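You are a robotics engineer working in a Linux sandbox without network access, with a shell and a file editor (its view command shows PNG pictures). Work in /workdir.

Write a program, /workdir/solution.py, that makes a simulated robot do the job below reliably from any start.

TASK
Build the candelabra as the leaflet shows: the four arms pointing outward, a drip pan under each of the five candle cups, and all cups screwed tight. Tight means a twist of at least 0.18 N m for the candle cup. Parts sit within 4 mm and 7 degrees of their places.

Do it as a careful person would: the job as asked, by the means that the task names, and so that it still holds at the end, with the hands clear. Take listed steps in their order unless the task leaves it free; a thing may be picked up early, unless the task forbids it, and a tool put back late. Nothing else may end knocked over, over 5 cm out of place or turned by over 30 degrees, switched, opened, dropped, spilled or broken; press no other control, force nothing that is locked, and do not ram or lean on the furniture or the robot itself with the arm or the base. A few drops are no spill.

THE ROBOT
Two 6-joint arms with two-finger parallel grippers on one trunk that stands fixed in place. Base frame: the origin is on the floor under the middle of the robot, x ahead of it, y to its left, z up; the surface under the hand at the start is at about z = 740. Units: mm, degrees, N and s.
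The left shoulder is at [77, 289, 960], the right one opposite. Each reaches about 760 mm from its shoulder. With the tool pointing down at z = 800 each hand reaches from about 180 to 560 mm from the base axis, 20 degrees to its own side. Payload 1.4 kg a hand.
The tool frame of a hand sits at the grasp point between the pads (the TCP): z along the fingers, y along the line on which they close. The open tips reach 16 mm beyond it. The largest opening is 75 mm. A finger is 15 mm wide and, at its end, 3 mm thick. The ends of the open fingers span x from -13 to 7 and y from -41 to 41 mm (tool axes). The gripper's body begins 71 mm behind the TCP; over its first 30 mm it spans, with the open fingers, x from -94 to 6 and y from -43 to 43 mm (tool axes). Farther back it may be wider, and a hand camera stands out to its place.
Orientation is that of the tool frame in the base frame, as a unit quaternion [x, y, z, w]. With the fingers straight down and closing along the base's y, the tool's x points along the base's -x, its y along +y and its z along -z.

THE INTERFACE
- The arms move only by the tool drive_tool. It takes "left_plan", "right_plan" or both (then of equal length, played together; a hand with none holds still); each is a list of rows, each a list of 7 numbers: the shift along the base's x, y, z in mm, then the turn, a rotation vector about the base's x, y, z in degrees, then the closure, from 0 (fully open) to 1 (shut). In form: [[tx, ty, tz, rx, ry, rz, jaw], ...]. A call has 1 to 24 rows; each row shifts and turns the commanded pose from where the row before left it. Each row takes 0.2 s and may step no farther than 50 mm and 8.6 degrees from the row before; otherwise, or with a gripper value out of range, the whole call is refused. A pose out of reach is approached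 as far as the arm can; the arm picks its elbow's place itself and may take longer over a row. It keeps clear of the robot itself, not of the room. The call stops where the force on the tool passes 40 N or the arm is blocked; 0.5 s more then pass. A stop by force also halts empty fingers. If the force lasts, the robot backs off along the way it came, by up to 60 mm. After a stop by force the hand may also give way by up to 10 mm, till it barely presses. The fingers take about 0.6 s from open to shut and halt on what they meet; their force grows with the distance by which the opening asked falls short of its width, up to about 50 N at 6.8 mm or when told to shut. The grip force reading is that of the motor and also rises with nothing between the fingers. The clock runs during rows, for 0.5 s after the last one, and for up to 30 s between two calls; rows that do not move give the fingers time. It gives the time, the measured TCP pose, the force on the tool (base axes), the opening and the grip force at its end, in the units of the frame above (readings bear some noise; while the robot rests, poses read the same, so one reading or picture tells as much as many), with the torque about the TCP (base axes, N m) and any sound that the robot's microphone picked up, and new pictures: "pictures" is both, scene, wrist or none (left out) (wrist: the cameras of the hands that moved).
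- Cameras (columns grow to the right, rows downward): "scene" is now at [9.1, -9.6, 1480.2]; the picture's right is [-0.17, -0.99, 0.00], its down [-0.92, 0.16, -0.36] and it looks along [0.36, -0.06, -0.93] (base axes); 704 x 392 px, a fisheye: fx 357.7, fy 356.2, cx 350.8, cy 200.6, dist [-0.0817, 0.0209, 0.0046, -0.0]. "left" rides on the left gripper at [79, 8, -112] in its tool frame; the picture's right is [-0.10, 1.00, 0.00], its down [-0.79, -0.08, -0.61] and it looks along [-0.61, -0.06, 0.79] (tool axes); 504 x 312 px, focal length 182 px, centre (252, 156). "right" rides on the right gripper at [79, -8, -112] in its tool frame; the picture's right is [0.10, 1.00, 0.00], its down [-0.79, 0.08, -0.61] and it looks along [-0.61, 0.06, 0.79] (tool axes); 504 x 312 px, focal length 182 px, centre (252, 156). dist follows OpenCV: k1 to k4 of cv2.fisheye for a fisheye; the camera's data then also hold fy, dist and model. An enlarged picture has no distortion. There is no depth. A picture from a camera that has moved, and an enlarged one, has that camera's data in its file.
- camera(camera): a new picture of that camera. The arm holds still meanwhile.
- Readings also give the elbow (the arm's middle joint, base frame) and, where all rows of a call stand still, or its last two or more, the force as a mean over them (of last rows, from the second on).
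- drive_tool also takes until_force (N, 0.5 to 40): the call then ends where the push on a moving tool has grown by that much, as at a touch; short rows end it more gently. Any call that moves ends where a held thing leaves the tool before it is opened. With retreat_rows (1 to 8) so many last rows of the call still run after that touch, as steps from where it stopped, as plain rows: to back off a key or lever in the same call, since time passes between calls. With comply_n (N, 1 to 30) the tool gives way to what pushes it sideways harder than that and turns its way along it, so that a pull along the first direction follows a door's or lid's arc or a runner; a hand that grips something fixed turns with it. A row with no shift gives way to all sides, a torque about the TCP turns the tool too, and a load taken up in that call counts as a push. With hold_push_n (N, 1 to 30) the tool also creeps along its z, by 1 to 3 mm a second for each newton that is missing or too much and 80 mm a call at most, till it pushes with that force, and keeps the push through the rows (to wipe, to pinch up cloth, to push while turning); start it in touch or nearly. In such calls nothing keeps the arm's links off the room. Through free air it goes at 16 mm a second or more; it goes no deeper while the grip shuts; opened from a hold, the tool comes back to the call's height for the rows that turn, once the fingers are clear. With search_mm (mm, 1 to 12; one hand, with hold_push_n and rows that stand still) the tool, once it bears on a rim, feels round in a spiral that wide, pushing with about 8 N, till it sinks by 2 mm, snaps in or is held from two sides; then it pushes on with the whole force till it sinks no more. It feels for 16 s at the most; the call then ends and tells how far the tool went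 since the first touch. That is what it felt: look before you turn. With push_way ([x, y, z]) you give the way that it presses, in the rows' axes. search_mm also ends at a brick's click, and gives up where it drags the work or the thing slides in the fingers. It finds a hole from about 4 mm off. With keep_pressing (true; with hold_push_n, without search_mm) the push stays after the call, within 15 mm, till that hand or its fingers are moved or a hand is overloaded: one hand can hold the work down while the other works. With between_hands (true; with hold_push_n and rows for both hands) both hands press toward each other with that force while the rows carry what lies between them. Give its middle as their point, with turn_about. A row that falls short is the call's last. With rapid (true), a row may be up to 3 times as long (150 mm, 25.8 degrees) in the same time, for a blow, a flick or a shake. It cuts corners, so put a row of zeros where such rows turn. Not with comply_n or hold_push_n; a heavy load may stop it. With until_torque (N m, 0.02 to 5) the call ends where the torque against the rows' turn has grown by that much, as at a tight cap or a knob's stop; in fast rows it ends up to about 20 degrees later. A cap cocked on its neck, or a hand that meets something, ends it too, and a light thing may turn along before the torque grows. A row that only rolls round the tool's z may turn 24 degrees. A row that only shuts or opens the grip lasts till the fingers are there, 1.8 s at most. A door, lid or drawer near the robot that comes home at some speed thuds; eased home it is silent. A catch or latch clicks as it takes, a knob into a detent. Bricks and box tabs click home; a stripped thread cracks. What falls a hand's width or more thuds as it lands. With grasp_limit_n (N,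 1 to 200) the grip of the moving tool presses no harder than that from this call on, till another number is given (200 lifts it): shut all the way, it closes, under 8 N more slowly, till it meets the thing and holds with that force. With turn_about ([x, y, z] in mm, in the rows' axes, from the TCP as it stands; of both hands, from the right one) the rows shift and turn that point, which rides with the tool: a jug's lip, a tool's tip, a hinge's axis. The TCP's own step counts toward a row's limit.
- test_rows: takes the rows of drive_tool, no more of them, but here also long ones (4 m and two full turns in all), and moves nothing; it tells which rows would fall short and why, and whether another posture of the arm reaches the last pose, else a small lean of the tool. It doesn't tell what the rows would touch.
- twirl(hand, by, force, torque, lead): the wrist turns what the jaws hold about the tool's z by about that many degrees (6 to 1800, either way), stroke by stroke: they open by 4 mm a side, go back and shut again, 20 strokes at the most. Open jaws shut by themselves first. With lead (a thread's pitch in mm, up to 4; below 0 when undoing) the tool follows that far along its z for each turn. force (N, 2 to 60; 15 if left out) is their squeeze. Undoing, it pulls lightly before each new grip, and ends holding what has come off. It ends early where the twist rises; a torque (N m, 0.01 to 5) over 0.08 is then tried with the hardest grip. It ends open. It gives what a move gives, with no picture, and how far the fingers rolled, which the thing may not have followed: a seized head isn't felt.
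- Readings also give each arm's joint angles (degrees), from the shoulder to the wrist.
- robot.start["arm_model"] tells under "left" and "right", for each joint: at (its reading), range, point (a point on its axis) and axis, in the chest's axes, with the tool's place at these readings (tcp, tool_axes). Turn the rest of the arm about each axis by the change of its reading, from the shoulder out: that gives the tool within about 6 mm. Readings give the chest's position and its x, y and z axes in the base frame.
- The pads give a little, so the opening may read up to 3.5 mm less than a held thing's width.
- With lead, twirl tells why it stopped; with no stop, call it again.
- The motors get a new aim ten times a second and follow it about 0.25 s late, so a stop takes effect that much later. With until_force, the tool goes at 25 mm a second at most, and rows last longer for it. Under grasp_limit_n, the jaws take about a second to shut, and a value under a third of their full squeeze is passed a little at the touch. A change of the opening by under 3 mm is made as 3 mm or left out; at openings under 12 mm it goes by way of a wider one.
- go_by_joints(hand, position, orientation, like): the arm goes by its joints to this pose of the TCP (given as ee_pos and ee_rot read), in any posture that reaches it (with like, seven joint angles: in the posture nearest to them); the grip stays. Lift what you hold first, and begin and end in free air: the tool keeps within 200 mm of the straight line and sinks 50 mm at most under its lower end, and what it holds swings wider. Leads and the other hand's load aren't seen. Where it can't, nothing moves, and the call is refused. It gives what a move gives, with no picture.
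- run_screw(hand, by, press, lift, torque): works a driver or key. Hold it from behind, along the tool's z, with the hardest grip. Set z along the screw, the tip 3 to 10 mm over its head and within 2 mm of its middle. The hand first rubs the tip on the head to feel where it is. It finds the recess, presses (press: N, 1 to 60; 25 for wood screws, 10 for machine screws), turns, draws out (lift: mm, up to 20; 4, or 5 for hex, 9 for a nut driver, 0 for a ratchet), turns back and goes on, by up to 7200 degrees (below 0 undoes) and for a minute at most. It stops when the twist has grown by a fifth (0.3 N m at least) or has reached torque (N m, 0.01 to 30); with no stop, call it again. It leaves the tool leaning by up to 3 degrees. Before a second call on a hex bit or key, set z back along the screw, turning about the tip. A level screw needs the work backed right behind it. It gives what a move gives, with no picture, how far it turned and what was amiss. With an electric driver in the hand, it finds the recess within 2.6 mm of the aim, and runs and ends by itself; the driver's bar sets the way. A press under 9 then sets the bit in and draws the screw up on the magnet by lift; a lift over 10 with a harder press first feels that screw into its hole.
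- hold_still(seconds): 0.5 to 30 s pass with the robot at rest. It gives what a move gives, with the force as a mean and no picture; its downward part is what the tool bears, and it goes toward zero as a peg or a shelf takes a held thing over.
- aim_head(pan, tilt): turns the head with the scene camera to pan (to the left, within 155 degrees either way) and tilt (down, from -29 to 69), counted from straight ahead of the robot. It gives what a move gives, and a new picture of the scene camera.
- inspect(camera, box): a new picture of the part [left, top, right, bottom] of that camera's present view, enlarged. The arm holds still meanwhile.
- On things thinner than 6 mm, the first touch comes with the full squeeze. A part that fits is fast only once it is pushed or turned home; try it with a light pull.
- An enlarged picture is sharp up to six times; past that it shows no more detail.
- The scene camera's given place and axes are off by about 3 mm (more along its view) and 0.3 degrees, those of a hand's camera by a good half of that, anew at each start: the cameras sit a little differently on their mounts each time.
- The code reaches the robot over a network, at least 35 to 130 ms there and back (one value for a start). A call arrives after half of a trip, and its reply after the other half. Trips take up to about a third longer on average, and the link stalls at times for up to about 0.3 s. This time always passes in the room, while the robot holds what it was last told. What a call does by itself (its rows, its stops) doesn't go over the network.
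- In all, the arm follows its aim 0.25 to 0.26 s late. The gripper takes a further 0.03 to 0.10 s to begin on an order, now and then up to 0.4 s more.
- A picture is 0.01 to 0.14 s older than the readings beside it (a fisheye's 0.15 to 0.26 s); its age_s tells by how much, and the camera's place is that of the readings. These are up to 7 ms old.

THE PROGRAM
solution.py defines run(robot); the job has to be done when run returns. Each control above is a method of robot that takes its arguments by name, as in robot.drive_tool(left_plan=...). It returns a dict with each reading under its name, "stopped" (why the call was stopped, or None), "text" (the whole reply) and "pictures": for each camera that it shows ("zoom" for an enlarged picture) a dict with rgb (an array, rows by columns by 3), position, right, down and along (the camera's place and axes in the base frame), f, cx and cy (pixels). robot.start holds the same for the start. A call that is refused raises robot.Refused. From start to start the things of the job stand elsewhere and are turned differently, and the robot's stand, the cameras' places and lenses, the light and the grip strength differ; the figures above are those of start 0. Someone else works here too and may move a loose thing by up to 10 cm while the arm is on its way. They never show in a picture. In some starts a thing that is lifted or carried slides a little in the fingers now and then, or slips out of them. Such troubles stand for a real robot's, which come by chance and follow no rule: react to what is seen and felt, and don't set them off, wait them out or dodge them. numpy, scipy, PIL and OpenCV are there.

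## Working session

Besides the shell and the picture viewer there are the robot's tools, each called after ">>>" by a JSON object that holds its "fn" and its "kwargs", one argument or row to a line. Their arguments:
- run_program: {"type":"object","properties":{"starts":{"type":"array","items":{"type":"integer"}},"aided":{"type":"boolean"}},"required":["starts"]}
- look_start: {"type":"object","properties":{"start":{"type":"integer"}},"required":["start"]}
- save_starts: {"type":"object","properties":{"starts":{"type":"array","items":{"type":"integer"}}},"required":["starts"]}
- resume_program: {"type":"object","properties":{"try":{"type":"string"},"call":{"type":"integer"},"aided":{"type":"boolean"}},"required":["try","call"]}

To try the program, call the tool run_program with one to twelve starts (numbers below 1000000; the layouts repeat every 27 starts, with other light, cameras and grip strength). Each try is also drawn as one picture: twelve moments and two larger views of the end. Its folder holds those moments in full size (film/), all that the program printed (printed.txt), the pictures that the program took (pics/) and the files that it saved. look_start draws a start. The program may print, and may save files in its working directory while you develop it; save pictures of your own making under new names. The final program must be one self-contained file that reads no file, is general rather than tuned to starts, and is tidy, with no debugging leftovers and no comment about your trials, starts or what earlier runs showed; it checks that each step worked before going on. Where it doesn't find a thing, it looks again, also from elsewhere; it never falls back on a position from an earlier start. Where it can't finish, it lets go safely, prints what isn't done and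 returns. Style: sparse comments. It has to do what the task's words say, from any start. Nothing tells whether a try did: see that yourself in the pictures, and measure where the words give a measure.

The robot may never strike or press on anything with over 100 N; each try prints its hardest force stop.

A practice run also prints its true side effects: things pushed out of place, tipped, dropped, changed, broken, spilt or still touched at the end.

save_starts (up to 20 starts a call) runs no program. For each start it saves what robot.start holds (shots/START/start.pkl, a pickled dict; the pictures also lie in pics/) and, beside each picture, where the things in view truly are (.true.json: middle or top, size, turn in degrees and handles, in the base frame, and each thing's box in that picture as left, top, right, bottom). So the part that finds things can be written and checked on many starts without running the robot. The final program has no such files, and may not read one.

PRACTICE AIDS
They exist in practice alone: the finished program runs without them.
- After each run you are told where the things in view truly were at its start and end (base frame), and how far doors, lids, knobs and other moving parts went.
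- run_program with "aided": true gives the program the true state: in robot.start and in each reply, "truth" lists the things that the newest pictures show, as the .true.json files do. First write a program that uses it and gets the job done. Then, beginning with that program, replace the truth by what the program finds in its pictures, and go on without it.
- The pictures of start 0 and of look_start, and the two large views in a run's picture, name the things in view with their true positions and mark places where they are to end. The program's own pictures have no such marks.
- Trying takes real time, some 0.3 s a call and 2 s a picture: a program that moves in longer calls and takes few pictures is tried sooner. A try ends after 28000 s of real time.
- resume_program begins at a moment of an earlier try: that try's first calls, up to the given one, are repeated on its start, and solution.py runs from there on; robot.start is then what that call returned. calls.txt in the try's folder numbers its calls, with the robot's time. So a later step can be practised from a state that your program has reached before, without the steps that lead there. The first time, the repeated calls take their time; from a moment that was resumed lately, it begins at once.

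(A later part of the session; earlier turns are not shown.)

```bash
cd /workdir/dev; cat vision.py parts.py
```

```text
BINS = 8


def apply(t, p):
    return p @ t[:3, :3].T + t[:3, 3]


def shifted(x, pivot):
    """The motion of a shift x[:3] and a turn x[3:] about the pivot."""
    r = rot(x[3:])
    return pose(r, pivot + x[:3] - r @ pivot)


def spread(mm, deg):
    return np.diag(np.r_[np.broadcast_to(mm, 3), np.radians(np.broadcast_to(deg, 3))] ** 2)


def camera_pose(picture):
    u, _, vt = np.linalg.svd(np.array([picture["right"], picture["down"], picture["along"]]).T)
    return pose(u @ vt, picture["position"])


def tones(rgb):
    """Brightness, warmth and the lack of green."""
    mix = np.array([[1 / 3, 1 / 3, 1 / 3], [1.1, 0, -1.1], [0.8, -1.6, 0.8]])
    return cv2.transform(cv2.GaussianBlur(rgb.astype(np.float32), (0, 0), 0.7), mix)


class View:
    """A pinhole picture with its camera's pose; blind tells which points are out of sight."""

    def __init__(self, rgb, camera, f, cx, cy):
        self.rgb, self.camera, self.at, self.f, self.blind = rgb, camera, camera.pose, f, None
        self.centre = np.array([cx - 0.5, cy - 0.5])
        self.size = np.array(rgb.shape[1::-1])
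        self.tones = tones(rgb)

    def project(self, p):
        x = (p - self.at[:3, 3]) @ self.at[:3, :3]
        return x[..., :2] / np.maximum(x[..., 2:], 1) * self.f + self.centre

    def scale(self, p):
        return self.f / max((p - self.at[:3, 3]) @ self.at[:3, 2], 1)

    def ground(self, u, z):
        ray = np.concatenate([(u - self.centre) / self.f, np.ones_like(u[..., :1])], -1) @ self.at[:3, :3].T
        return self.at[:3, 3] + ray * (z - self.at[2, 3]) / np.minimum(ray[..., 2:], -1e-3)

    def flow(self, p, pivot):
        """How the points move in the picture with a shift and a turn about the pivot."""
        r = self.at[:3, :3]
        x = (p - self.at[:3, 3]) @ r
        rows = (r.T[None, :2] - (x[:, :2] / x[:, 2:])[..., None] * r[:, 2]) * (self.f / x[:, 2])[:, None, None]
        return np.concatenate([rows, np.cross((p - pivot)[:, None], rows)], 2)

    def edges(self, group, others=()):
        """The visible edges of the placed shapes: points, directions and lengths."""
        eye, found = self.at[:3, 3], []
        for shape, t in group:
            ray = apply(inv(t), eye) - shape.p
            a, b = (shape.n0 * ray).sum(1) > 0, (shape.n1 * ray).sum(1) > 0
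            keep = (a != b) | (shape.sharp & a)
            found.append((apply(t, shape.p[keep]), shape.d[keep] @ t[:3, :3].T, shape.length[keep]))
        p, d, length = map(np.concatenate, zip(*found))
        u = self.project(p)
        keep = ((u > 3) & (u < self.size - 4)).all(1)
        if self.blind and keep.any():
            keep[keep] = ~self.blind(p[keep], self)
        for shape, t in [*group, *others]:
            if keep.any():
                back = inv(t)
                keep[keep] = ~shape.hides(apply(back, p[keep]), apply(back, eye))
        return p[keep], d[keep], length[keep]

    def normals(self, p, d, length):
        u = self.project(p)
        along = self.project(p + 0.1 * d) - u
        size = np.linalg.norm(along, axis=1) + 1e-9
        return u, along[:, ::-1] * [1, -1] / size[:, None], np.minimum(size * length * 10, 10) / 10

    def steps(self, u, n, reach):
        """Colour steps along the normals: their offsets in pixels and how clear they are."""
        s = np.arange(-reach - 1, reach + 1.1, 0.5)
        line = u[:, None] + s[:, None] * n[:, None]
        side = (n[:, ::-1] * [1, -1])[:, None]
        tone = sum(cv2.remap(self.tones, (line + k * side).astype(np.float32), None, cv2.INTER_LINEAR,
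                             borderMode=cv2.BORDER_REPLICATE) for k in (-1.2, 0, 1.2)) / 3
        g = np.linalg.norm(tone[:, 2:] - tone[:, :-2], axis=2)
        a, b, c = g[:, :-2], g[:, 1:-1], g[:, 2:]
        clear = b / (1.2 + 0.03 * tone[:, 2:-2, 0])
        clear = np.where((b > a) & (b >= c), clear ** 2 / (clear ** 2 + 1), 0)
        clear *= np.sqrt(b / (ndimage.maximum_filter1d(b, 13, axis=1) + 1e-6))
        return s[2:-2] + 0.25 * (a - c) / np.minimum(a - 2 * b + c, -1e-6) * (clear > 0), clear

    def edge_maps(self, low, high, shrink):
        """Blurred edge strength by direction in a window, at reduced size."""
        crop = cv2.getRectSubPix(self.rgb, tuple(int(v) for v in high - low), tuple(map(float, (low + high - 1) / 2)))
        crop = cv2.resize(crop, tuple(int(v) for v in (high - low) // shrink), interpolation=cv2.INTER_AREA)
        tone = tones(crop)
        gx, gy = (cv2.Sobel(tone, cv2.CV_32F, *k, scale=1 / 8) for k in ((1, 0), (0, 1)))
        xx, yy, xy = (gx * gx).sum(2), (gy * gy).sum(2), (gx * gy).sum(2)
        power = (xx + yy) / (2 + 0.05 * tone[..., 0]) ** 2
        strength, angle = power / (power + 1), np.arctan2(2 * xy, xx - yy)
        maps = [strength * (np.maximum(np.cos(angle - 2 * np.pi * k / BINS), 0) ** 2 - 0.2) for k in range(BINS)]
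        return np.array([cv2.GaussianBlur(m.astype(np.float32), (0, 0), 0.8) for m in maps])


def edge_score(maps, u, n, w, size):
    """The match of the edge samples at u for every shift of the window."""
    bins = np.round(np.arctan2(n[:, 1], n[:, 0]) * BINS / np.pi).astype(int) % BINS
    score = np.zeros(size[::-1], np.float32)
    for k, (i, j), weight in zip(bins, np.round(u).astype(int), w):
        score += np.float32(weight) * maps[k, j:j + size[1], i:i + size[0]]
    return score / (w.sum() + 1e-9)


class Fit:
    def __init__(self, x, pivot, quality, support, cov):
        self.x, self.quality, self.support, self.cov = x, quality, support, cov
        self.move = shifted(x, pivot)


def polish(views, group, pivot, prior, others, x, widths=(3, 1.6, 0.9)):
    """Draws the shapes' edges onto the nearest colour steps, from the motion x on."""
    stiff = np.linalg.inv(prior)
    for width in widths:
        move = shifted(x, pivot)
        placed = [(shape, move @ t) for shape, t in group]
        data = []
        for view in views:
            p, d, length = view.edges(placed, others)
            if len(p):
                u, n, w = view.normals(p, d, length)
                data.append((np.einsum("ni,nij->nj", n, view.flow(p, pivot + x[:3])), w,
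                             *view.steps(u, n, int(np.ceil(2.5 * max(width, 1.6))))))
        if not data:
            return Fit(x, pivot, 0.0, 0.0, prior)
        jac, w, offset, clear = map(np.concatenate, zip(*data))
        dx = np.zeros(6)
        for sigma in width * np.array([1, 0.9, 0.8, 0.7, 0.6, 0.6]):
            near = clear * np.exp(-0.5 * ((offset - (jac @ dx)[:, None]) / sigma) ** 2)
            total = near.sum(1)
            weight = w * total / (total + 0.25) / max(sigma, 0.7) ** 2
            info = jac.T @ (jac * weight[:, None]) + stiff
            dx = np.linalg.solve(info, jac.T @ (weight * (near * offset).sum(1) / (total + 1e-9)) - stiff @ x)
        x = np.r_[x[:3] + dx[:3], rotvec(rot(dx[3:]) @ rot(x[3:]))]
    match = (clear * np.exp(-0.5 * ((offset - (jac @ dx)[:, None]) / 1.1) ** 2)).max(1)
    return Fit(x, pivot, w @ match / (w.sum() + 1e-9), w @ match, np.linalg.inv(info))


def locate(views, group, pivot, prior, others=(), tries=3):
    """The motion, likely under the prior, that best lays the placed shapes over the pictures."""
    view = views[-1]
    p, d, length = view.edges(group, others)
    if len(p) < 8:
        return Fit(np.zeros(6), pivot, 0.0, 0.0, prior)
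    u, n, w = view.normals(p, d, length)
    flow = view.flow(p, pivot).mean(0)
    seen = flow @ prior @ flow.T + np.eye(2)
    reach = np.minimum(3 * np.sqrt(np.diag(seen)) + 2, 150)
    shrink = int(np.clip(np.ptp(u, axis=0).max() / 50, 1, 3))
    half = np.ceil(reach / shrink).astype(int)
    low = np.floor(u.min(0)).astype(int) - (half + 1) * shrink
    high = low + (np.ceil(np.ptp(u, axis=0) / shrink).astype(int) + 2 * half + 6) * shrink
    score = edge_score(view.edge_maps(low, high, shrink), (u - low + 0.5) / shrink - 0.5 - half, n, w, 2 * half + 1)
    shift = np.dstack(np.meshgrid(*(np.arange(-h, h + 1) * shrink for h in half)))
    score -= 0.004 * np.einsum("abi,ij,abj->ab", shift, np.linalg.inv(seen), shift)
    peaks = np.argwhere(score == ndimage.maximum_filter(score, 5))
    peaks = sorted(map(tuple, peaks), key=lambda k: -score[k])[:tries]
    gain = prior @ flow.T @ np.linalg.inv(seen)
    widths = (2 * shrink + 1, 3, 1.6, 0.9)[shrink == 1:]
    fits = [polish(views, group, pivot, prior, others, gain @ shift[k], widths)
            for k in peaks if score[k] >= score[peaks[0]] - 0.4 * abs(score[peaks[0]])]
    return max(fits, key=lambda f: f.quality - 0.002 * f.x @ np.linalg.solve(prior, f.x))


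PROFILES = {
    "foot": [(0, 0), (57.9, 0), (57.9, 4.5), (54.5, 7.4), (46.4, 14), (30, 18), (16.3, 23.4), (10.6, 28.1), (13, 29.1),
             (13.9, 34), (2.82, 34), (2.82, 178.6), (1.95, 180), (0, 180)],
    "stem": [(4.5, 0), (12, 0), (12, 3), (8.4, 5.5), (14, 13.4), (15.2, 17.1), (14.6, 21), (13.6, 26.5), (8.5, 36.3),
             (8.8, 38), (10.9, 41.9), (11, 45), (3.3, 45), (3.3, 1.2), (4.5, 0)],
    "bead": [(4, 0), (10, 0), (16.2, 3.3), (17.5, 5.3), (17.5, 12.7), (16.2, 14.7), (10, 18), (3.3, 18), (3.3, 0.9), (4, 0)],
    "hub": [(3.3, 0), (22.7, 0), (22.9, 2.5), (23.15, 4.3), (23.15, 21.7), (22.9, 23.5), (22.7, 26), (3.3, 26), (3.3, 0)],
    "neck": [(4.5, 0), (19.5, 0), (19.5, 2.9), (9.5, 7.6), (9.2, 10.6), (11.1, 16.5), (10.7, 19), (7.1, 28.5), (9, 33),
             (9, 36), (3.3, 36), (3.3, 1), (4.5, 0)],
    "pan": [(4.5, 0), (13.5, 0), (22.9, 4), (24, 12.7), (22.1, 12.7), (20.7, 4.7), (3.4, 4.7), (3.4, 0.8), (4.5, 0)],
    "cup": [(0, 11), (3.2, 11), (3.2, 1.2), (4.1, 0), (9, 0), (9, 2.7), (8, 5.6), (12.9, 13.3), (13, 28.2), (14.3, 30.7),
            (14.5, 33), (10.7, 33), (10.1, 15.4), (0, 15.4)],
}
SOCKET, STUD = 14.4, 62.3
FINIAL = [(0, 0), (2.9, 0), (4.1, 4), (2.1, 9.1), (3, 16.8), (7.9, 25.9), (8, 33.8), (7, 36.4), (8.5, 40), (2.86, 40),
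          (2.86, 50.5), (2, 52), (0, 52)]
SCROLL = [(9, 28), (16.9, 27.4), (22.4, 23.2), (29.4, 15.7), (39.2, 13.7), (47.6, 14.4), (57, 22.8)]
CURL = [(18.4, 27.8), (26.2, 32.2), (33.5, 30.7), (37.2, 27), (36, 22.5), (33.2, 21.5)]
# Sections of a finger in tool axes: z, front x, back x, inner and outer y from the pad.
FINGER = np.array([(-66, 6.3, -93, 4.2, 26), (-51, 6.3, -82, 4.2, 23), (-39, 6.3, -59.3, 3.5, 18.4), (-24, 6.6, -44.4, 2.4, 11.3),
                   (-9, 6.2, -25.7, 0.5, 6.8), (7, 6.2, -12.1, 0, 4.2), (14.4, 6, -4.5, 0, 2.8), (16, 5, -3, 0, 2.5)])


def finger(side):
    rings = np.array([[(a, side * o, z), (b, side * o, z), (b, side * i, z), (a, side * i, z)] for z, a, b, i, o in FINGER[2:-1]])
    shape = Shape([np.concatenate([rings, rings[-1:].mean(1, keepdims=True).repeat(4, 1)])[:, ::side]], crease=60)
    shape.half[:] = 0
    return shape


def make_shapes():
    extra = {"bead": [lathe([(10.02, 17.9), (10, 18), (9, 18)])],
             "hub": [pocket(4.22, 4.22, 26, 3, SOCKET * i, SOCKET * j) for i, j in ((1, 0), (0, 1), (-1, 0), (0, -1))]}
    shapes = {kind: turned(profile, extra.get(kind, ())) for kind, profile in PROFILES.items()}
    peg = prism([(0, 0, 0), (2.9, 2.9, 0), (4, 4, 1.5), (4, 4, 24), (0, 0, 24)])
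    shapes["arm"] = Shape([lathe(FINIAL, STUD, 32), peg, block(6.3, 4, 24, 31.4, 2.5), tube(SCROLL, 3.6), tube(CURL, 1.8, 12)])
    shapes["rack"] = Shape([block(50, 80, 0, 18), *(pocket(37.5, 4.5, 18, 3, 0, y) for y in (-60, -20, 20, 60))])
    return shapes


SHAPES = make_shapes()
```

```bash
cd /workdir/dev; cat world.py hand.py
```

```text
TABLE = 740.0


def lever(r, origin, pivot):
    """Takes a shift and turn given in the axes r about the origin to base axes about the pivot."""
    h = np.zeros((6, 6))
    h[:3, :3] = h[3:, 3:] = r
    h[:3, 3:] = np.cross(r.T, pivot - origin).T
    return h


class Belief:
    """One Gaussian over the errors in the poses of all hands, cameras and things."""

    def __init__(self):
        self.cov, self.bodies = np.zeros((0, 0)), []

    def add(self, body, cov):
        self.bodies.append(body)
        self.cov = block_diag(self.cov, cov)
        return slice(len(self.cov) - len(cov), len(self.cov))

    def fade(self, slot, keep, noise):
        self.cov[slot] *= keep
        self.cov[:, slot] *= keep
        self.cov[slot, slot] += noise

    def update(self, h, info, evidence):
        """Takes in a measurement of h @ errors, given in information form."""
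        gain = self.cov @ h.T @ np.linalg.inv(np.eye(6) + info @ h @ self.cov @ h.T)
        self.cov -= gain @ info @ h @ self.cov
        self.cov = (self.cov + self.cov.T) / 2
        change = gain @ evidence
        for body in self.bodies:
            body.correct(change[body.slot])


class Body:
    """Something with an uncertain pose relative to its parent, or to the base."""

    def __init__(self, belief, parent, local, cov, middle=(0, 0, 0)):
        self.belief, self.parent, self.local, self.middle = belief, parent, local, np.array(middle, float)
        self.slot = belief.add(self, cov)

    @property
    def pose(self):
        return self.parent.pose @ self.local if self.parent else self.local

    @property
    def centre(self):
        return apply(self.pose, self.middle)

    def put(self, parent, local, cov):
        self.parent, self.local = parent, local
        self.belief.fade(self.slot, 0, cov)

    def loosen(self, cov):
        self.belief.fade(self.slot, 1, cov)

    def twist(self, pivot):
        h = self.parent.twist(pivot) if self.parent else np.zeros((6, len(self.belief.cov)))
        h[:, self.slot] += lever(self.parent.pose[:3, :3] if self.parent else np.eye(3), self.centre, pivot)
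        return h

    def correct(self, x):
        self.local = shifted(x, apply(self.local, self.middle)) @ self.local


class Thing(Body):
    def __init__(self, belief, kind, local, cov):
        self.kind, self.shape, self.built = kind, SHAPES[kind], False
        super().__init__(belief, None, local, cov, self.shape.middle)

    @property
    def cloud(self):
        return apply(self.pose, self.shape.cloud)


class Camera(Body):
    def __init__(self, robot, belief, name, parent, local, cov):
        super().__init__(belief, parent, local, cov)
        self.robot, self.name, self.lens = robot, name, robot.start["pictures"][name]
        self.size = np.array(self.lens["rgb"].shape[1::-1])
        self.frame = self.size[[0, 0]] if name == "scene" else self.size

    def pixels(self, p):
        x, lens = apply(inv(self.pose), p), self.lens
        if lens.get("model") != "fisheye":
            return x[:, :2] / np.maximum(x[:, 2:], 1) * lens["f"] + [lens["cx"], lens["cy"]]
        r = np.hypot(x[:, :1], x[:, 1:2]) + 1e-9
        a = np.arctan2(r, x[:, 2:])
        a = a * np.polyval([*lens["dist"][::-1], 1], a * a)
        return x[:, :2] / r * a * [lens["f"], lens["fy"]] + [lens["cx"], lens["cy"]]

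    def enlarge(self, low, high):
        picture = self.robot.inspect(camera=self.name, box=np.round(np.r_[low, high]).astype(int).tolist())["pictures"]["zoom"]
        if self.name == "scene":
            self.parent.local = camera_pose(picture)
        return picture

    def view(self, points, margin):
        """An enlarged picture of the points with a margin in mm."""
        u = np.clip(self.pixels(points), 0, self.size)
        margin *= self.lens["f"] / np.linalg.norm(points.mean(0) - self.pose[:3, 3])
        least = self.frame[1] / 12
        aspect = self.frame / self.frame[1]
        half = np.minimum(aspect * max(((np.ptp(u, axis=0) / 2 + margin) / aspect).max(), least), self.size / 2)
        middle = np.clip((u.min(0) + u.max(0)) / 2, half, self.size - half)
        picture = self.enlarge(middle - half, middle + half)
        return View(picture["rgb"], self, picture["f"], picture["cx"], picture["cy"])

    def panorama(self, points, zoom):
        """One large picture of the points, pieced together from enlarged ones."""
        u, tile, f = np.clip(self.pixels(points), 0, self.size), self.frame / zoom, self.lens["f"] * zoom * 0.95
        low = np.minimum(u.min(0), self.size - tile)
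        high = np.maximum(u.max(0) - tile, low)
        corners = [np.linspace(a, b, int(np.ceil((b - a) / (0.9 * t))) + 1) for a, b, t in zip(low, high, tile)]
        tiles = [self.enlarge(c, c + tile) for c in map(np.array, itertools.product(*corners))]
        origins = [-np.array([t["cx"], t["cy"]]) * f / t["f"] for t in tiles]
        first = np.min(origins, 0)
        size = np.max([o + self.frame * f / t["f"] for o, t in zip(origins, tiles)], 0) - first
        canvas = np.zeros((int(size[1]), int(size[0]), 3), np.uint8)
        for origin, t in zip(origins, tiles):
            k = f / t["f"]
            warp = np.c_[k * np.eye(2), origin - first + (k - 1) / 2]
            layer = cv2.warpAffine(np.maximum(t["rgb"], 1), warp, canvas.shape[1::-1], flags=cv2.INTER_NEAREST)
            old, new = canvas[::4, ::4].reshape(-1, 3), layer[::4, ::4].reshape(-1, 3)
            shared = (np.minimum(old, new).min(1) > 8) & (np.maximum(old, new).max(1) < 180)
            gain = old[shared].mean(0) / new[shared].mean(0) if shared.sum() > 50 else np.ones(3)
            cv2.warpAffine(cv2.transform(t["rgb"], np.diag(gain)), warp, canvas.shape[1::-1], canvas, borderMode=cv2.BORDER_TRANSPARENT)
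        return View(canvas, self, f, *-first)


OPEN = 75.0


def hull_planes(corners, count=12):
    planes = np.unique(np.round(ConvexHull(corners).equations, 4), axis=0)
    return planes[np.arange(count) % len(planes)]


def hand_pieces():
    """Convex pieces of the hand in tool axes: their corners, and the finger that each rides on."""
    pieces = []
    for side in (1, -1):
        for pair in ((0, 1), (1, 3), (3, 4), (4, 7)):
            pieces.append(([(x, side * y, z) for z, a, b, i, o in FINGER[list(pair)] for x in (a, b) for y in (i, o)], side))
    for x, y, z in [((-94, 6), 44, (-66, -92)), ((-94, -14), 31, (-92, -115)), ((-76, -13), 31, (-115, -200)),
                    ((-15, 79), 10, (-116, -136)), ((63, 95), 24, (-95, -130)), ((-100, 10), 50, (-200, -300))]:
        pieces.append((list(itertools.product(x, (-y, y), z)), 0))
    return np.array([p for p, _ in pieces], float), np.array([side for _, side in pieces])


CORNERS, RIDES = hand_pieces()
PLANES = np.array([hull_planes(c) for c in CORNERS])


def hand_planes(narrow, wide):
    """The pieces' faces, with the fingers swept between two openings."""
    planes = PLANES.copy()
    slide = planes[..., 1] * RIDES[:, None] / 2
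    planes[..., 3] -= np.maximum(slide * narrow, slide * wide)
    return planes


def hand_gap(at, points, narrow, wide):
    """Roughly the least distance from the hand at that pose to the points."""
    if not len(points):
        return np.inf
    planes = hand_planes(narrow, wide)
    return (planes[..., :3] @ apply(inv(at), points).T + planes[..., 3:]).max(1).min()


def hand_corners(at, width):
    return apply(at, (CORNERS + RIDES[:, None, None] * [0, width / 2, 0]).reshape(-1, 3))


def crossed(planes, points, eye, margin):
    """Which rays from the points to the eye pass through one of the convex pieces."""
    a = planes[..., :3] @ points.T + planes[..., 3:] - margin
    b = (planes[..., :3] @ eye + planes[..., 3] - margin)[..., None]
    t = a / np.where(a == b, 1e-9, a - b)
    enter = np.where(a > 0, np.where(b > 0, 2, t), 0).max(1)
    leave = np.where((a <= 0) & (b > 0), t, 1).min(1)
    return (enter < leave).any(0)


def gap_between(a, b):
    return np.linalg.norm(b[:3, 3] - a[:3, 3]), np.degrees(np.linalg.norm(rotvec(b[:3, :3] @ a[:3, :3].T)))


def raised(t, dz):
    return pose(t[:3, :3], t[:3, 3] + dz * UP)


class Hand(Body):
    """An arm whose true pose is its reading plus joint offsets, sag and a passing rest."""

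    REST = spread(1.2, 0.35)
    JITTER = spread(0.3, 0.12)

    def __init__(self, robot, belief, side):
        self.robot, self.side, self.sign = robot, side, 1 if side == "left" else -1
        self.chain = Chain(robot.start["arm_model"][side], np.array(robot.start["chest position"]))
        self.error, self.opening, self.held = np.zeros(21), OPEN, None
        self.belief, self.parent, self.middle = belief, None, np.zeros(3)
        self.slot = belief.add(self, block_diag(np.eye(6) * 1.8 ** 2, np.eye(6), np.eye(3) * 9, self.REST))
        self.rest = slice(self.slot.stop - 6, self.slot.stop)
        self.take(robot.start)
        mount = inv(self.read) @ camera_pose(robot.start["pictures"][side])
        self.camera = Camera(robot, belief, side, self, mount, spread([1.9, 1.2, 2.1], 0.2))

    def take(self, reply):
        side = self.side
        self.read = pose(Rot.from_quat(reply[side + "_ee_rot"]).as_matrix(), reply[side + "_ee_pos"])
        self.q = np.array(reply[side + "_joint angles"])[JOINTS]
        self.width = reply[side + "_gripper_width"]
        self.force = np.array(reply.get(side + "_mean force", reply[side + "_ft_force"]))
        self.torque = np.array(reply[side + "_torque"])
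        self.basis = self.error_basis(self.q)
        self.correct(0)

    def error_basis(self, q):
        t, points, axes = self.chain.forward(q)
        jac = np.radians(np.vstack([np.cross(axes, t[:3, 3] - points).T, axes.T]))
        load = np.cross(axes, apply(t, np.array([-35, 0, -110])) - points)[:, 2] / 300
        return np.hstack([jac, jac * load, np.eye(6)[:, :3], np.eye(6)])

    def correct(self, x):
        self.error = self.error + x
        self.local = shifted(self.basis @ self.error, self.read[:3, 3]) @ self.read
        self.offsets = self.error[:6]

    def twist(self, pivot):
        h = np.zeros((6, len(self.belief.cov)))
        h[:, self.slot] = lever(np.eye(3), self.local[:3, 3], pivot) @ self.basis
        return h

    def reading_for(self, goal):
        q = self.joints_for(goal)
        x = self.error_basis(self.q if np.isnan(q).any() else q) @ self.error
        return pose(rot(-x[3:]) @ goal[:3, :3], goal[:3, 3] - x[:3])

    def joints_for(self, goals):
        """Nearly the joint readings that put the hand at the goals."""
        return self.chain.solve(goals) - self.offsets

    def covers(self, points, eye, own):
        back = inv(self.pose)
        planes = hand_planes(self.width, self.width)
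        return crossed(planes[:9] if own else planes, apply(back, points), apply(back, eye), 0.6 if own else 3)

    def note(self, reply):
        before = self.read
        self.take(reply)
        mm, deg = gap_between(before, self.read)
        keep = np.exp(-(mm / 200) ** 2 - (deg / 45) ** 2)
        self.correct(np.r_[np.zeros(15), self.error[15:] * (keep - 1)])
        self.belief.fade(self.rest, keep, (1 - keep ** 2) * self.REST + min(1, mm / 10 + deg / 2) * self.JITTER)
        return reply

    def play(self, rows, **options):
        for i in range(0, len(rows), 24):
            plan = [[*map(float, row), float(np.clip(1 - self.opening / OPEN, 0, 1))] for row in rows[i:i + 24]]
            reply = self.note(self.robot.drive_tool(**{self.side + "_plan": plan}, **options))
            if reply["stopped"]:
                return reply["stopped"]
        return None

    def follow(self, readings, mm, deg, **options):
        """Steps from the present reading through the given ones, so a steady sag is made up for."""
        rows = []
        for a, b in zip([self.read, *readings], readings):
            step = np.r_[b[:3, 3] - a[:3, 3], np.degrees(rotvec(b[:3, :3] @ a[:3, :3].T))]
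            count = int(np.ceil(max(np.linalg.norm(step[:3]) / mm, np.linalg.norm(step[3:]) / deg, 0.01)))
            rows += [step / count] * count
        return self.play(rows, **options)

    def move(self, *goals, mm=12, deg=4, **options):
        return self.follow([self.reading_for(goal) for goal in goals], mm, deg, **options)

    def settle(self, goal, mm, deg=0.7, tries=4, point=(0, 0, 0)):
        for _ in range(tries):
            off = np.linalg.norm(apply(goal, np.array(point)) - apply(self.pose, np.array(point)))
            if off < mm and gap_between(self.pose, goal)[1] < deg or self.force[2] > 4.5:
                break
            self.move(goal, mm=6)

    def grip(self, opening, **options):
        self.opening = opening
        return self.play([np.zeros(6)] * 3, **options)
```

```bash
cd /workdir/dev; cat finder.py bench.py
```

```text
COUNTS = {"foot": 1, "stem": 1, "bead": 1, "hub": 1, "arm": 4, "neck": 1, "pan": 5, "cup": 5, "rack": 1}
LEAFLET_HEIGHT, LEAFLET_LEAN = 300.0, 15.0
ON_TABLE = spread([4, 4, 0.2], [0.1, 0.1, 6])
LYING = spread([4, 4, 1.5], [5, 5, 8])
PROPPED = spread([4, 4, 4], [9, 9, 8])


def resting(kind, down):
    """The pose in which a part rests on the table with that side down."""
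    shape = SHAPES[kind]
    planes = ConvexHull(shape.p - shape.middle).equations
    face = planes[np.argmax(planes[:, :3] @ down / -planes[:, 3])]
    r = Rot.align_vectors([-UP], [face[:3]])[0].as_matrix()
    return pose(r, -r @ shape.middle - face[3] * UP)


def postures():
    """The ways in which parts may be found: kind, pose about the middle, doubt, and turns to try."""
    centred = {kind: pose(np.eye(3), shape.middle * [-1, -1, 0]) for kind, shape in SHAPES.items()}
    usual = [(kind, centred[kind], ON_TABLE, {"arm": range(0, 360, 10), "rack": range(0, 180, 6)}.get(kind, [0])) for kind in SHAPES]
    usual += [("hub", pose(rz(turn), [0, 0, 0]), spread([4, 4, 0.2], [0.1, 0.1, 12]), [0]) for turn in (22, 45, 67)]
    odd = [("arm", resting("arm", [0, side, 0]), LYING, range(0, 360, 10)) for side in (1, -1)]
    odd += [(kind, resting(kind, [0, 1, 0]), LYING, range(0, 360, 15)) for kind in ("cup", "stem", "neck", "hub")]
    odd += [(kind, resting(kind, UP), ON_TABLE, [0]) for kind in ("cup", "pan")]
    propped = [("arm", pose(ry(pitch), 33 * UP) @ pose(np.eye(3), -SHAPES["arm"].middle), PROPPED, range(0, 360, 10))
               for pitch in (-10, 0, 10)]
    return usual, odd, propped


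USUAL, ODD, ON_RACK = postures()
Sighting = namedtuple("Sighting", "kind pose doubt rank")


class Finder:
    """Finds the table and what is on it in one large picture, by colour and outline."""

    def __init__(self, view):
        self.view = view
        self.k = min(1.0, 0.8 / view.scale(view.ground(view.size / 2, TABLE)))
        small = cv2.resize(view.rgb, None, fx=self.k, fy=self.k, interpolation=cv2.INTER_AREA)
        r, g, b = np.moveaxis(cv2.GaussianBlur(small.astype(np.float32), (0, 0), 0.6), 2, 0)
        self.light = r + g + b + 20
        self.warmth, self.green = (r - b) / self.light, (g - r) / self.light
        cloth = self.green > 0.5 * np.percentile(self.green, 92)
        self.cloth = [np.median(a[cloth]) for a in (self.light, self.warmth, self.green)]
        self.weights = None

    def pixels(self, p):
        return (self.view.project(p) + 0.5) * self.k - 0.5

    def ground(self, u, z=TABLE):
        return self.view.ground((np.array(u, float) + 0.5) / self.k - 0.5, z)

    def area(self, points):
        mask = np.zeros(self.light.shape, np.uint8)
        return cv2.fillConvexPoly(mask, cv2.convexHull(self.pixels(points).clip(-2e4, 2e4).round().astype(np.int32)), 1) > 0

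    def outline(self, mask, size):
        """The convex outline of the mask's largest patch."""
        mask = cv2.morphologyEx(mask.astype(np.uint8), cv2.MORPH_OPEN, np.ones((size, size), np.uint8))
        patches = cv2.findContours(mask, cv2.RETR_EXTERNAL, cv2.CHAIN_APPROX_SIMPLE)[0]
        return cv2.approxPolyDP(cv2.convexHull(max(patches, key=cv2.contourArea)), 3, True)[:, 0] if patches else None

    def furniture(self):
        """The table's outline and points on the leaflet."""
        table = self.ground(self.outline(cv2.blur(self.green, (5, 5)) > 0.45 * self.cloth[2], 7))
        paper = (self.light > 1.7 * self.cloth[0]) & (self.warmth < self.cloth[1] + 0.095) & self.area(table)
        corners = self.outline(ndimage.binary_closing(ndimage.binary_opening(paper, np.ones((5, 5))), np.ones((3, 61))), 9)
        if corners is None:
            return table, np.zeros((0, 3))
        corners = self.ground(corners)
        a, b = max(zip(corners, np.roll(corners, 1, 0)), key=lambda e: abs(e[0][1] - e[1][1]) - 2 * max(e[0][0], e[1][0]))
        back = np.cross(b - a, UP) / np.linalg.norm(b - a) * np.sign(b[1] - a[1])
        rise = LEAFLET_HEIGHT * (np.cos(np.radians(LEAFLET_LEAN)) * UP + np.sin(np.radians(LEAFLET_LEAN)) * back)
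        return table, np.array([a + s * (b - a) + t * rise for s in np.linspace(0, 1, 36) for t in np.linspace(0, 1, 25)])

    def stencil(self, shape, t):
        """The shape's silhouette and the corner of its box."""
        meshes = [self.pixels(apply(t, m[:, ::max(1, m.shape[1] // 12)])) for m in shape.meshes]
        every = np.vstack([m.reshape(-1, 2) for m in meshes])
        corner = np.floor(every.min(0)).astype(int)
        mask = np.zeros((np.ceil(every.max(0)).astype(int) + 1 - corner)[::-1], np.float32)
        for mesh in meshes:
            mesh = np.round(mesh - corner).astype(np.int32)
            for i in range(len(mesh) - 1):
                cv2.fillConvexPoly(mask, cv2.convexHull(mesh[i:i + 2].reshape(-1, 2)), 1)
        return mask, corner

    def covered(self, shape, t):
        mask, corner = self.stencil(shape, t)
        return cv2.warpAffine(mask, np.c_[np.eye(2), corner].astype(float), self.light.shape[::-1]) > 0

    def prepare(self, table, leaflet):
        """Weighs each pixel: 1 for a part, -1 for bare table and 0 where it cannot tell."""
        tint = np.abs(self.warmth - self.cloth[1])
        part = (tint > 0.075) | (self.light > 2.4 * self.cloth[0])
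        self.weights = np.where(part, 1, np.where(tint < 0.05, -1, 0)).astype(np.float32)
        self.weights[~self.area(table) | (self.light < 22)] = 0
        if len(leaflet):
            self.weights[cv2.dilate(self.area(leaflet).astype(np.uint8), np.ones((7, 7), np.uint8)) > 0] = 0

    def gone(self, shape, t):
        mask = self.covered(shape, t)
        return (self.weights[mask] < 0).sum() > 0.3 * mask.sum()

    def explain(self, kind, t):
        mask = self.covered(SHAPES[kind], t)
        if not mask.any():
            return
        self.weights[(cv2.dilate(mask.astype(np.uint8), np.ones((5, 5), np.uint8)) > 0) & (self.weights > 0)] = 0
        if kind == "rack":
            lit = ndimage.binary_erosion(mask & (self.light > 0.55 * np.median(self.light[mask])))
            green, warmth = (a[lit] - np.median(a[lit]) for a in (self.green, self.warmth))
            unlike = np.hypot(green / 0.015, warmth / 0.04)
            self.weights[lit] = np.where(unlike > 1, 1, np.where(unlike < 0.6, -0.5, 0))

    def guesses(self, box, ways):
        """For each posture its best silhouette matches near the box: score, kind, pose and doubt."""
        middle = box[:2] + box[2:] / 2
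        found = []
        for kind, rest, doubt, turns in ways:
            shape, scores = SHAPES[kind], []
            height = TABLE + apply(rest, shape.middle)[2]
            place = self.ground(middle, height)
            for turn in turns:
                t = pose(rz(turn), [*place[:2], TABLE]) @ rest
                mask, corner = self.stencil(shape, t)
                size = np.array(mask.shape[::-1])
                low = np.minimum(box[:2], box[:2] + box[2:] - size) - size // 5
                span = np.maximum(box[2:], 2 * size - box[2:]) + 2 * (size // 5)
                window = cv2.warpAffine(self.weights, np.c_[np.eye(2), -low].astype(float), tuple(map(int, span)))
                _, score, _, at = cv2.minMaxLoc(cv2.matchTemplate(window, mask, cv2.TM_CCORR))
                t[:3, 3] += self.ground(middle + low + at - corner, height) - place
                scores.append((score - 0.15 * mask.sum(), kind, t, doubt))
            peaks = [s for i, s in enumerate(scores) if s[0] >= max(scores[i - 1][0], scores[(i + 1) % len(scores)][0])]
            found += sorted(peaks, key=lambda s: -s[0])[:2]
        return found

    def identify(self, guesses, others):
        best, top = None, max((g[0] for g in guesses), default=0)
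        for score, kind, t, doubt in sorted(guesses, key=lambda g: -g[0])[:8]:
            if score > max(0.6 * top, 40):
                shape = SHAPES[kind]
                fit = locate([self.view], [(shape, t)], apply(t, shape.middle), doubt, others, 2)
                rank = fit.quality + 0.3 * (score / top - 1)
                if not best or rank > best.rank:
                    best = Sighting(kind, fit.move @ t, doubt, rank)
        return best

    def search(self, known):
        """Sightings of whatever the known things, as pairs of kind and pose, leave unexplained."""
        found, known = [], list(known)
        for kind, t in sorted(known, key=lambda k: k[0] != "rack"):
            self.explain(kind, t)
        for _ in range(40):
            solid = cv2.morphologyEx((self.weights > 0).astype(np.uint8), cv2.MORPH_OPEN, np.ones((2, 2), np.uint8))
            count, labels, stats, _ = cv2.connectedComponentsWithStats(cv2.dilate(solid, np.ones((5, 5), np.uint8)))
            patch = 1 + np.argmax(np.r_[stats[1:, 4], 0])
            if patch == count or stats[patch, 4] < 280:
                break
            box = stats[patch, :4]
            place = self.ground(box[:2] + box[2:] / 2)
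            size = stats[patch, 4] / (self.k * self.view.scale(place)) ** 2
            others = [(SHAPES[kind], t) for kind, t in known if np.linalg.norm(t[:2, 3] - place[:2]) < 200]
            by_rack = any(shape is SHAPES["rack"] and np.linalg.norm(t[:2, 3] - place[:2]) < 125 for shape, t in others)
            guesses = self.guesses(box, [w for w in USUAL if size > {"rack": 6000, "foot": 2500}.get(w[0], 0)])
            best = self.identify(guesses, others)
            if not best or best.rank < 0.75:
                more = self.identify(self.guesses(box, ODD + ON_RACK * by_rack), others)
                if more and (not best or more.rank > best.rank + 0.03):
                    best = more
            before = (self.weights > 0).sum()
            if best and best.rank > 0.5:
                found.append(best)
                known.append(best[:2])
                self.explain(*best[:2])
            if before - (self.weights > 0).sum() < 30:
                self.weights[labels == patch] = 0
        return found


# Where the pads take an upright part: x and z on it, how far the tips go below that, and its width there.
GRIPS = {
    "foot": [(0, 150, 13, 5.6)], "stem": [(0, 18, 10, 30.4)], "bead": [(0, 11, 7, 35)], "hub": [(0, 15, 10, 47)],
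    "neck": [(0, 16.5, 7, 22.2)], "pan": [(0, 12, 7.5, 48)], "cup": [(0, 25, 12, 29)],
    "arm": [(32, 15, 9, 7.2), (26, 18, 11, 7.2), (39, 14, 8, 7.2), (21, 23, 12, 7.2)],
}
LEANS = {"foot": 20, "stem": 40, "bead": 32, "hub": 22, "arm": 22, "neck": 20, "pan": 15, "cup": 0}
ON_TABLE = spread([1.5, 1.5, 0.2], [0.1, 0.1, 3])


class Failed(Exception):
    pass


def grasp_pose(contact, below, heading, lean):
    """The tool pose with the contact in the middle of the pads and the tips that far below it."""
    c, s = np.cos(np.radians(lean)), np.sin(np.radians(lean))
    up = (below - c - 4 * abs(s)) / (c + 0.35 * s)
    r = tool_rot(heading, lean)
    return pose(r, contact - r @ [1 - 0.35 * up, 0, 15 - up])


def bearing(v):
    return np.degrees(np.arctan2(v[1], v[0]))


def wrapped(deg):
    return (deg + 180) % 360 - 180


def aligned(t, axis):
    """The pose turned the least so that its z lies along the axis."""
    c = np.cross(t[:3, 2], axis)
    return pose(rot(c / (np.linalg.norm(c) + 1e-9) * np.arctan2(np.linalg.norm(c), t[:3, 2] @ axis)) @ t[:3, :3], t[:3, 3])


def standoff(t, height=62):
    return pose(t[:3, :3], t[:3, 3] + height * (UP - 0.6 * t[:3, 2] * [1, 1, 0]))


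class Bench:
    """The robot and what it knows of the table."""

    def __init__(self, robot):
        self.robot, self.belief, self.things = robot, Belief(), []
        self.hands = [Hand(robot, self.belief, side) for side in ("left", "right")]
        head = Body(self.belief, None, camera_pose(robot.start["pictures"]["scene"]), spread(0, 0))
        self.scene = Camera(robot, self.belief, "scene", head, np.eye(4), spread([1.8, 1.8, 3], 0.2))
        self.leaflet, self.site = np.zeros((0, 3)), np.array([345, 0, TABLE])

    def other(self, hand):
        return self.hands[hand is self.hands[0]]

    def blind(self, points, view):
        return np.any([h.covers(points, view.at[:3, 3], h.camera is view.camera) for h in self.hands], 0)

    def picture(self, camera, points, margin):
        view = camera.view(points, margin)
        view.blind = self.blind
        return view

    def match(self, view, body, group=None, least=0.55):
        """Lays a body over a picture; a good fit corrects it and the camera."""
        view.at, pivot = view.camera.pose, body.centre
        h = body.twist(pivot) - view.camera.twist(pivot)
        prior = h @ self.belief.cov @ h.T * 1.5 + spread(0.4, 0.4)
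        others = [] if group else [(t.shape, t.pose) for t in self.things if t is not body]
        fit = locate([view], group or [(body.shape, body.pose)], pivot, prior, others)
        fit.good = fit.quality > least and fit.support > 4 and fit.x @ np.linalg.solve(prior, fit.x) < 30
        if fit.good:
            sharp = np.linalg.inv(fit.cov)
            info = sharp - np.linalg.inv(prior)
            # Errors of the shape and of the edges do not average out.
            trust = 1 / (1 + np.trace(info[:3, :3]) * (0.1 ** 2 + (0.3 / view.scale(pivot)) ** 2) / 2)
            self.belief.update(h, trust * info, trust * sharp @ fit.x)
        return fit

    def look(self, camera, thing, margin=8):
        return self.match(self.picture(camera, thing.cloud, margin), thing)

    def calibrate(self, hand):
        group = [(finger(s), hand.pose @ pose(np.eye(3), [0, s * hand.width / 2, 0])) for s in (1, -1)]
        view = hand.camera.view(np.vstack([apply(t, shape.cloud) for shape, t in group]), 2)
        return self.match(view, hand, group, 0.4)

    def obstacles(self, near, reach, skip=()):
        clouds = [t.cloud for t in self.things if t not in skip and np.linalg.norm(t.centre - near) < reach + t.shape.radius]
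        return np.vstack([self.leaflet, *clouds])

    def clearance(self, hand, at, width):
        """How far the hand and its load would be from everything else."""
        held = hand.held
        points = self.obstacles(at[:3, 3], 260, [held])
        corners = hand_corners(at, width)
        other = self.other(hand)
        gap = min(hand_gap(at, points, width, width), corners[:, 2].min() - TABLE,
                  hand_gap(other.pose, corners, other.width, other.width) - 25,
                  hand_gap(at, hand_corners(other.pose, other.width), width, width) - 25)
        if held:
            load = apply(at @ held.local, held.shape.cloud)
            points = points[np.linalg.norm(points - load.mean(0), axis=1) < held.shape.radius + 70]
            gap = min(gap, load[:, 2].min() - TABLE, cKDTree(load).query(points)[0].min() if len(points) else gap)
        return gap

    def reachable(self, hand, goal):
        q = hand.joints_for(goal, hand.seed(goal))
        return q if q is not None and (np.abs(q - hand.chain.range.T).min(0) > [5, 5, 15, 5, 5, 5]).all() else None

    def lifted(self, hand, t, height):
        """Joints for a pose at least that high, drawn in toward the shoulder as far as it takes."""
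        inward = (hand.chain.point[0] - t[:3, 3]) * [1, 1, 0]
        for share in (0, 0.08, 0.16, 0.25, 0.35):
            q = self.reachable(hand, pose(t[:3, :3], t[:3, 3] + share * inward + max(0, height - t[2, 3]) * UP))
            if q is not None:
                return q
        return None

    def travel(self, hand, goal):
        """Goes to the goal by the lowest clear way."""
        end = hand.joints_for(goal, hand.seed(goal))
        if end is None:
            raise Failed("out of reach")
        width = max(hand.width, hand.opening)
        first, last = (self.clearance(hand, t, width) for t in (hand.pose, goal))
        best = None
        for height in TABLE + np.array([0, 90, 130, 180, 230, 270, 310]):
            stops = [hand.q, *(self.lifted(hand, t, height) for t in (hand.pose, goal) if t[2, 3] < height), end]
            stops = [q for q in stops if q is not None]
            way = [a + (b - a) * s for a, b in zip(stops, stops[1:])
                   for s in np.linspace(0, 1, int(np.abs(b - a).max() / 3.5) + 2)[1:]]
            readings = [hand.chain.forward(q)[0] for q in way]
            lack = 0
            for q, reading in zip(way, readings):
                at = shifted(hand.error_basis(q) @ hand.error, reading[:3, 3]) @ reading
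                wanted = min(22, first - 3 + 0.2 * gap_between(at, hand.pose)[0], last - 3 + 0.2 * gap_between(at, goal)[0])
                lack = max(lack, wanted - self.clearance(hand, at, width))
            if best is None or lack < best[0]:
                best = lack, readings
            if lack <= 0:
                break
        if best[0] > 12:
            raise Failed("no clear way")
        if hand.follow(best[1], 32, 7):
            raise Failed("stopped on the way")
        hand.settle(goal, 2.5, 1.2)

    def park(self, hand):
        place = np.array([280, 290 * hand.sign, TABLE + 235])
        goal = pose(tool_rot(bearing(self.site - place), 40), place)
        if gap_between(hand.pose, goal)[0] > 15:
            self.travel(hand, goal)

    def rate(self, hand, poses, narrow, wide, skip):
        """The cost of working through these poses, with the fingers between two openings."""
        points = self.obstacles(poses[0][:3, 3], 280, [skip])
        gap = min(hand_gap(t, points, narrow, wide) for t in poses)
        if gap < 1.5 or hand_corners(poses[0], wide)[64:, 2].min() < TABLE + 9:
            return np.inf
        joints = [self.reachable(hand, t) for t in (poses[-1], poses[0])]
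        if joints[0] is None or joints[1] is None:
            return np.inf
        room = min((np.abs(q - hand.chain.range.T).min(0) - [0, 0, 15, 0, 0, 0]).min() for q in joints)
        return 60 / gap + max(0, 14 - room) * 0.6

    def turn_cost(self, hand, t):
        return abs(hand.seed(t)[5]) / 25

    def grasps(self, hand, thing):
        """Ways to take a thing: a first cost, the tool pose and the thing's width there."""
        t, found = thing.pose, []
        for x, z, below, width in GRIPS[thing.kind]:
            contact = apply(t, np.array([x, 0, z]))
            for lean in range(0, 46, 5):
                for heading in range(0, 360, 10) if thing.shape.round else bearing(t[:3, 0]) + np.array([0, 180]):
                    tool = grasp_pose(contact, below, heading, lean)
                    cost = abs(lean - LEANS[thing.kind]) / 6 + self.turn_cost(hand, tool)
                    if not thing.shape.round:
                        body = thing.cloud
                        gap = min(hand_gap(tool @ pose(np.eye(3), [d, 0, 0]), body, width - 1, width) for d in (-2, 2))
                        cost += np.inf if gap < -1.2 else 0
                    found.append((cost, tool, width))
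        return sorted((g for g in found if g[0] < np.inf and hand.within(g[1])), key=lambda g: g[0])

    def endings(self, hand, thing, hold, width, goal):
        """The cheapest way to bring a thing, held so, to the goal: its cost and its pose there."""
        best = np.inf, None
        ends = [(self.turn_cost(hand, end @ inv(hold)), end) for end in goal.poses]
        for cost, end in sorted(ends, key=lambda e: e[0]):
            tool = end @ inv(hold)
            if cost < best[0] and hand.within(tool):
                cost += self.rate(hand, [raised(tool, h) for h in goal.heights], width, min(OPEN, width + 12), thing)
                best = min(best, (cost, end), key=lambda e: e[0])
        return best

    def plan(self, thing, goal):
        """The cheapest grasp that serves both here and at the goal."""
        best = None
        for hand in self.hands:
            known = {}
            for cost, tool, width in self.grasps(hand, thing):
                if best and cost + 2 > best.cost:
                    break
                hold = inv(tool) @ thing.pose
                key = tuple(np.round(hold[:3, 2 if thing.shape.round else 0:], 1).ravel())
                if key in known and known[key] == np.inf:
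                    continue
                poses = [standoff(tool, h) for h in (0, 20, 40, 62)]
                cost += self.rate(hand, poses, width, min(OPEN, width + 16), thing)
                if cost < (best.cost if best else np.inf):
                    if key not in known:
                        known[key] = self.endings(hand, thing, hold, width, goal)[0]
                    if cost + known[key] < (best.cost if best else np.inf):
                        best = Plan(cost + known[key], hand, hold, width)
        return best


Plan = namedtuple("Plan", "cost hand hold width")
Goal = namedtuple("Goal", "poses heights")
```

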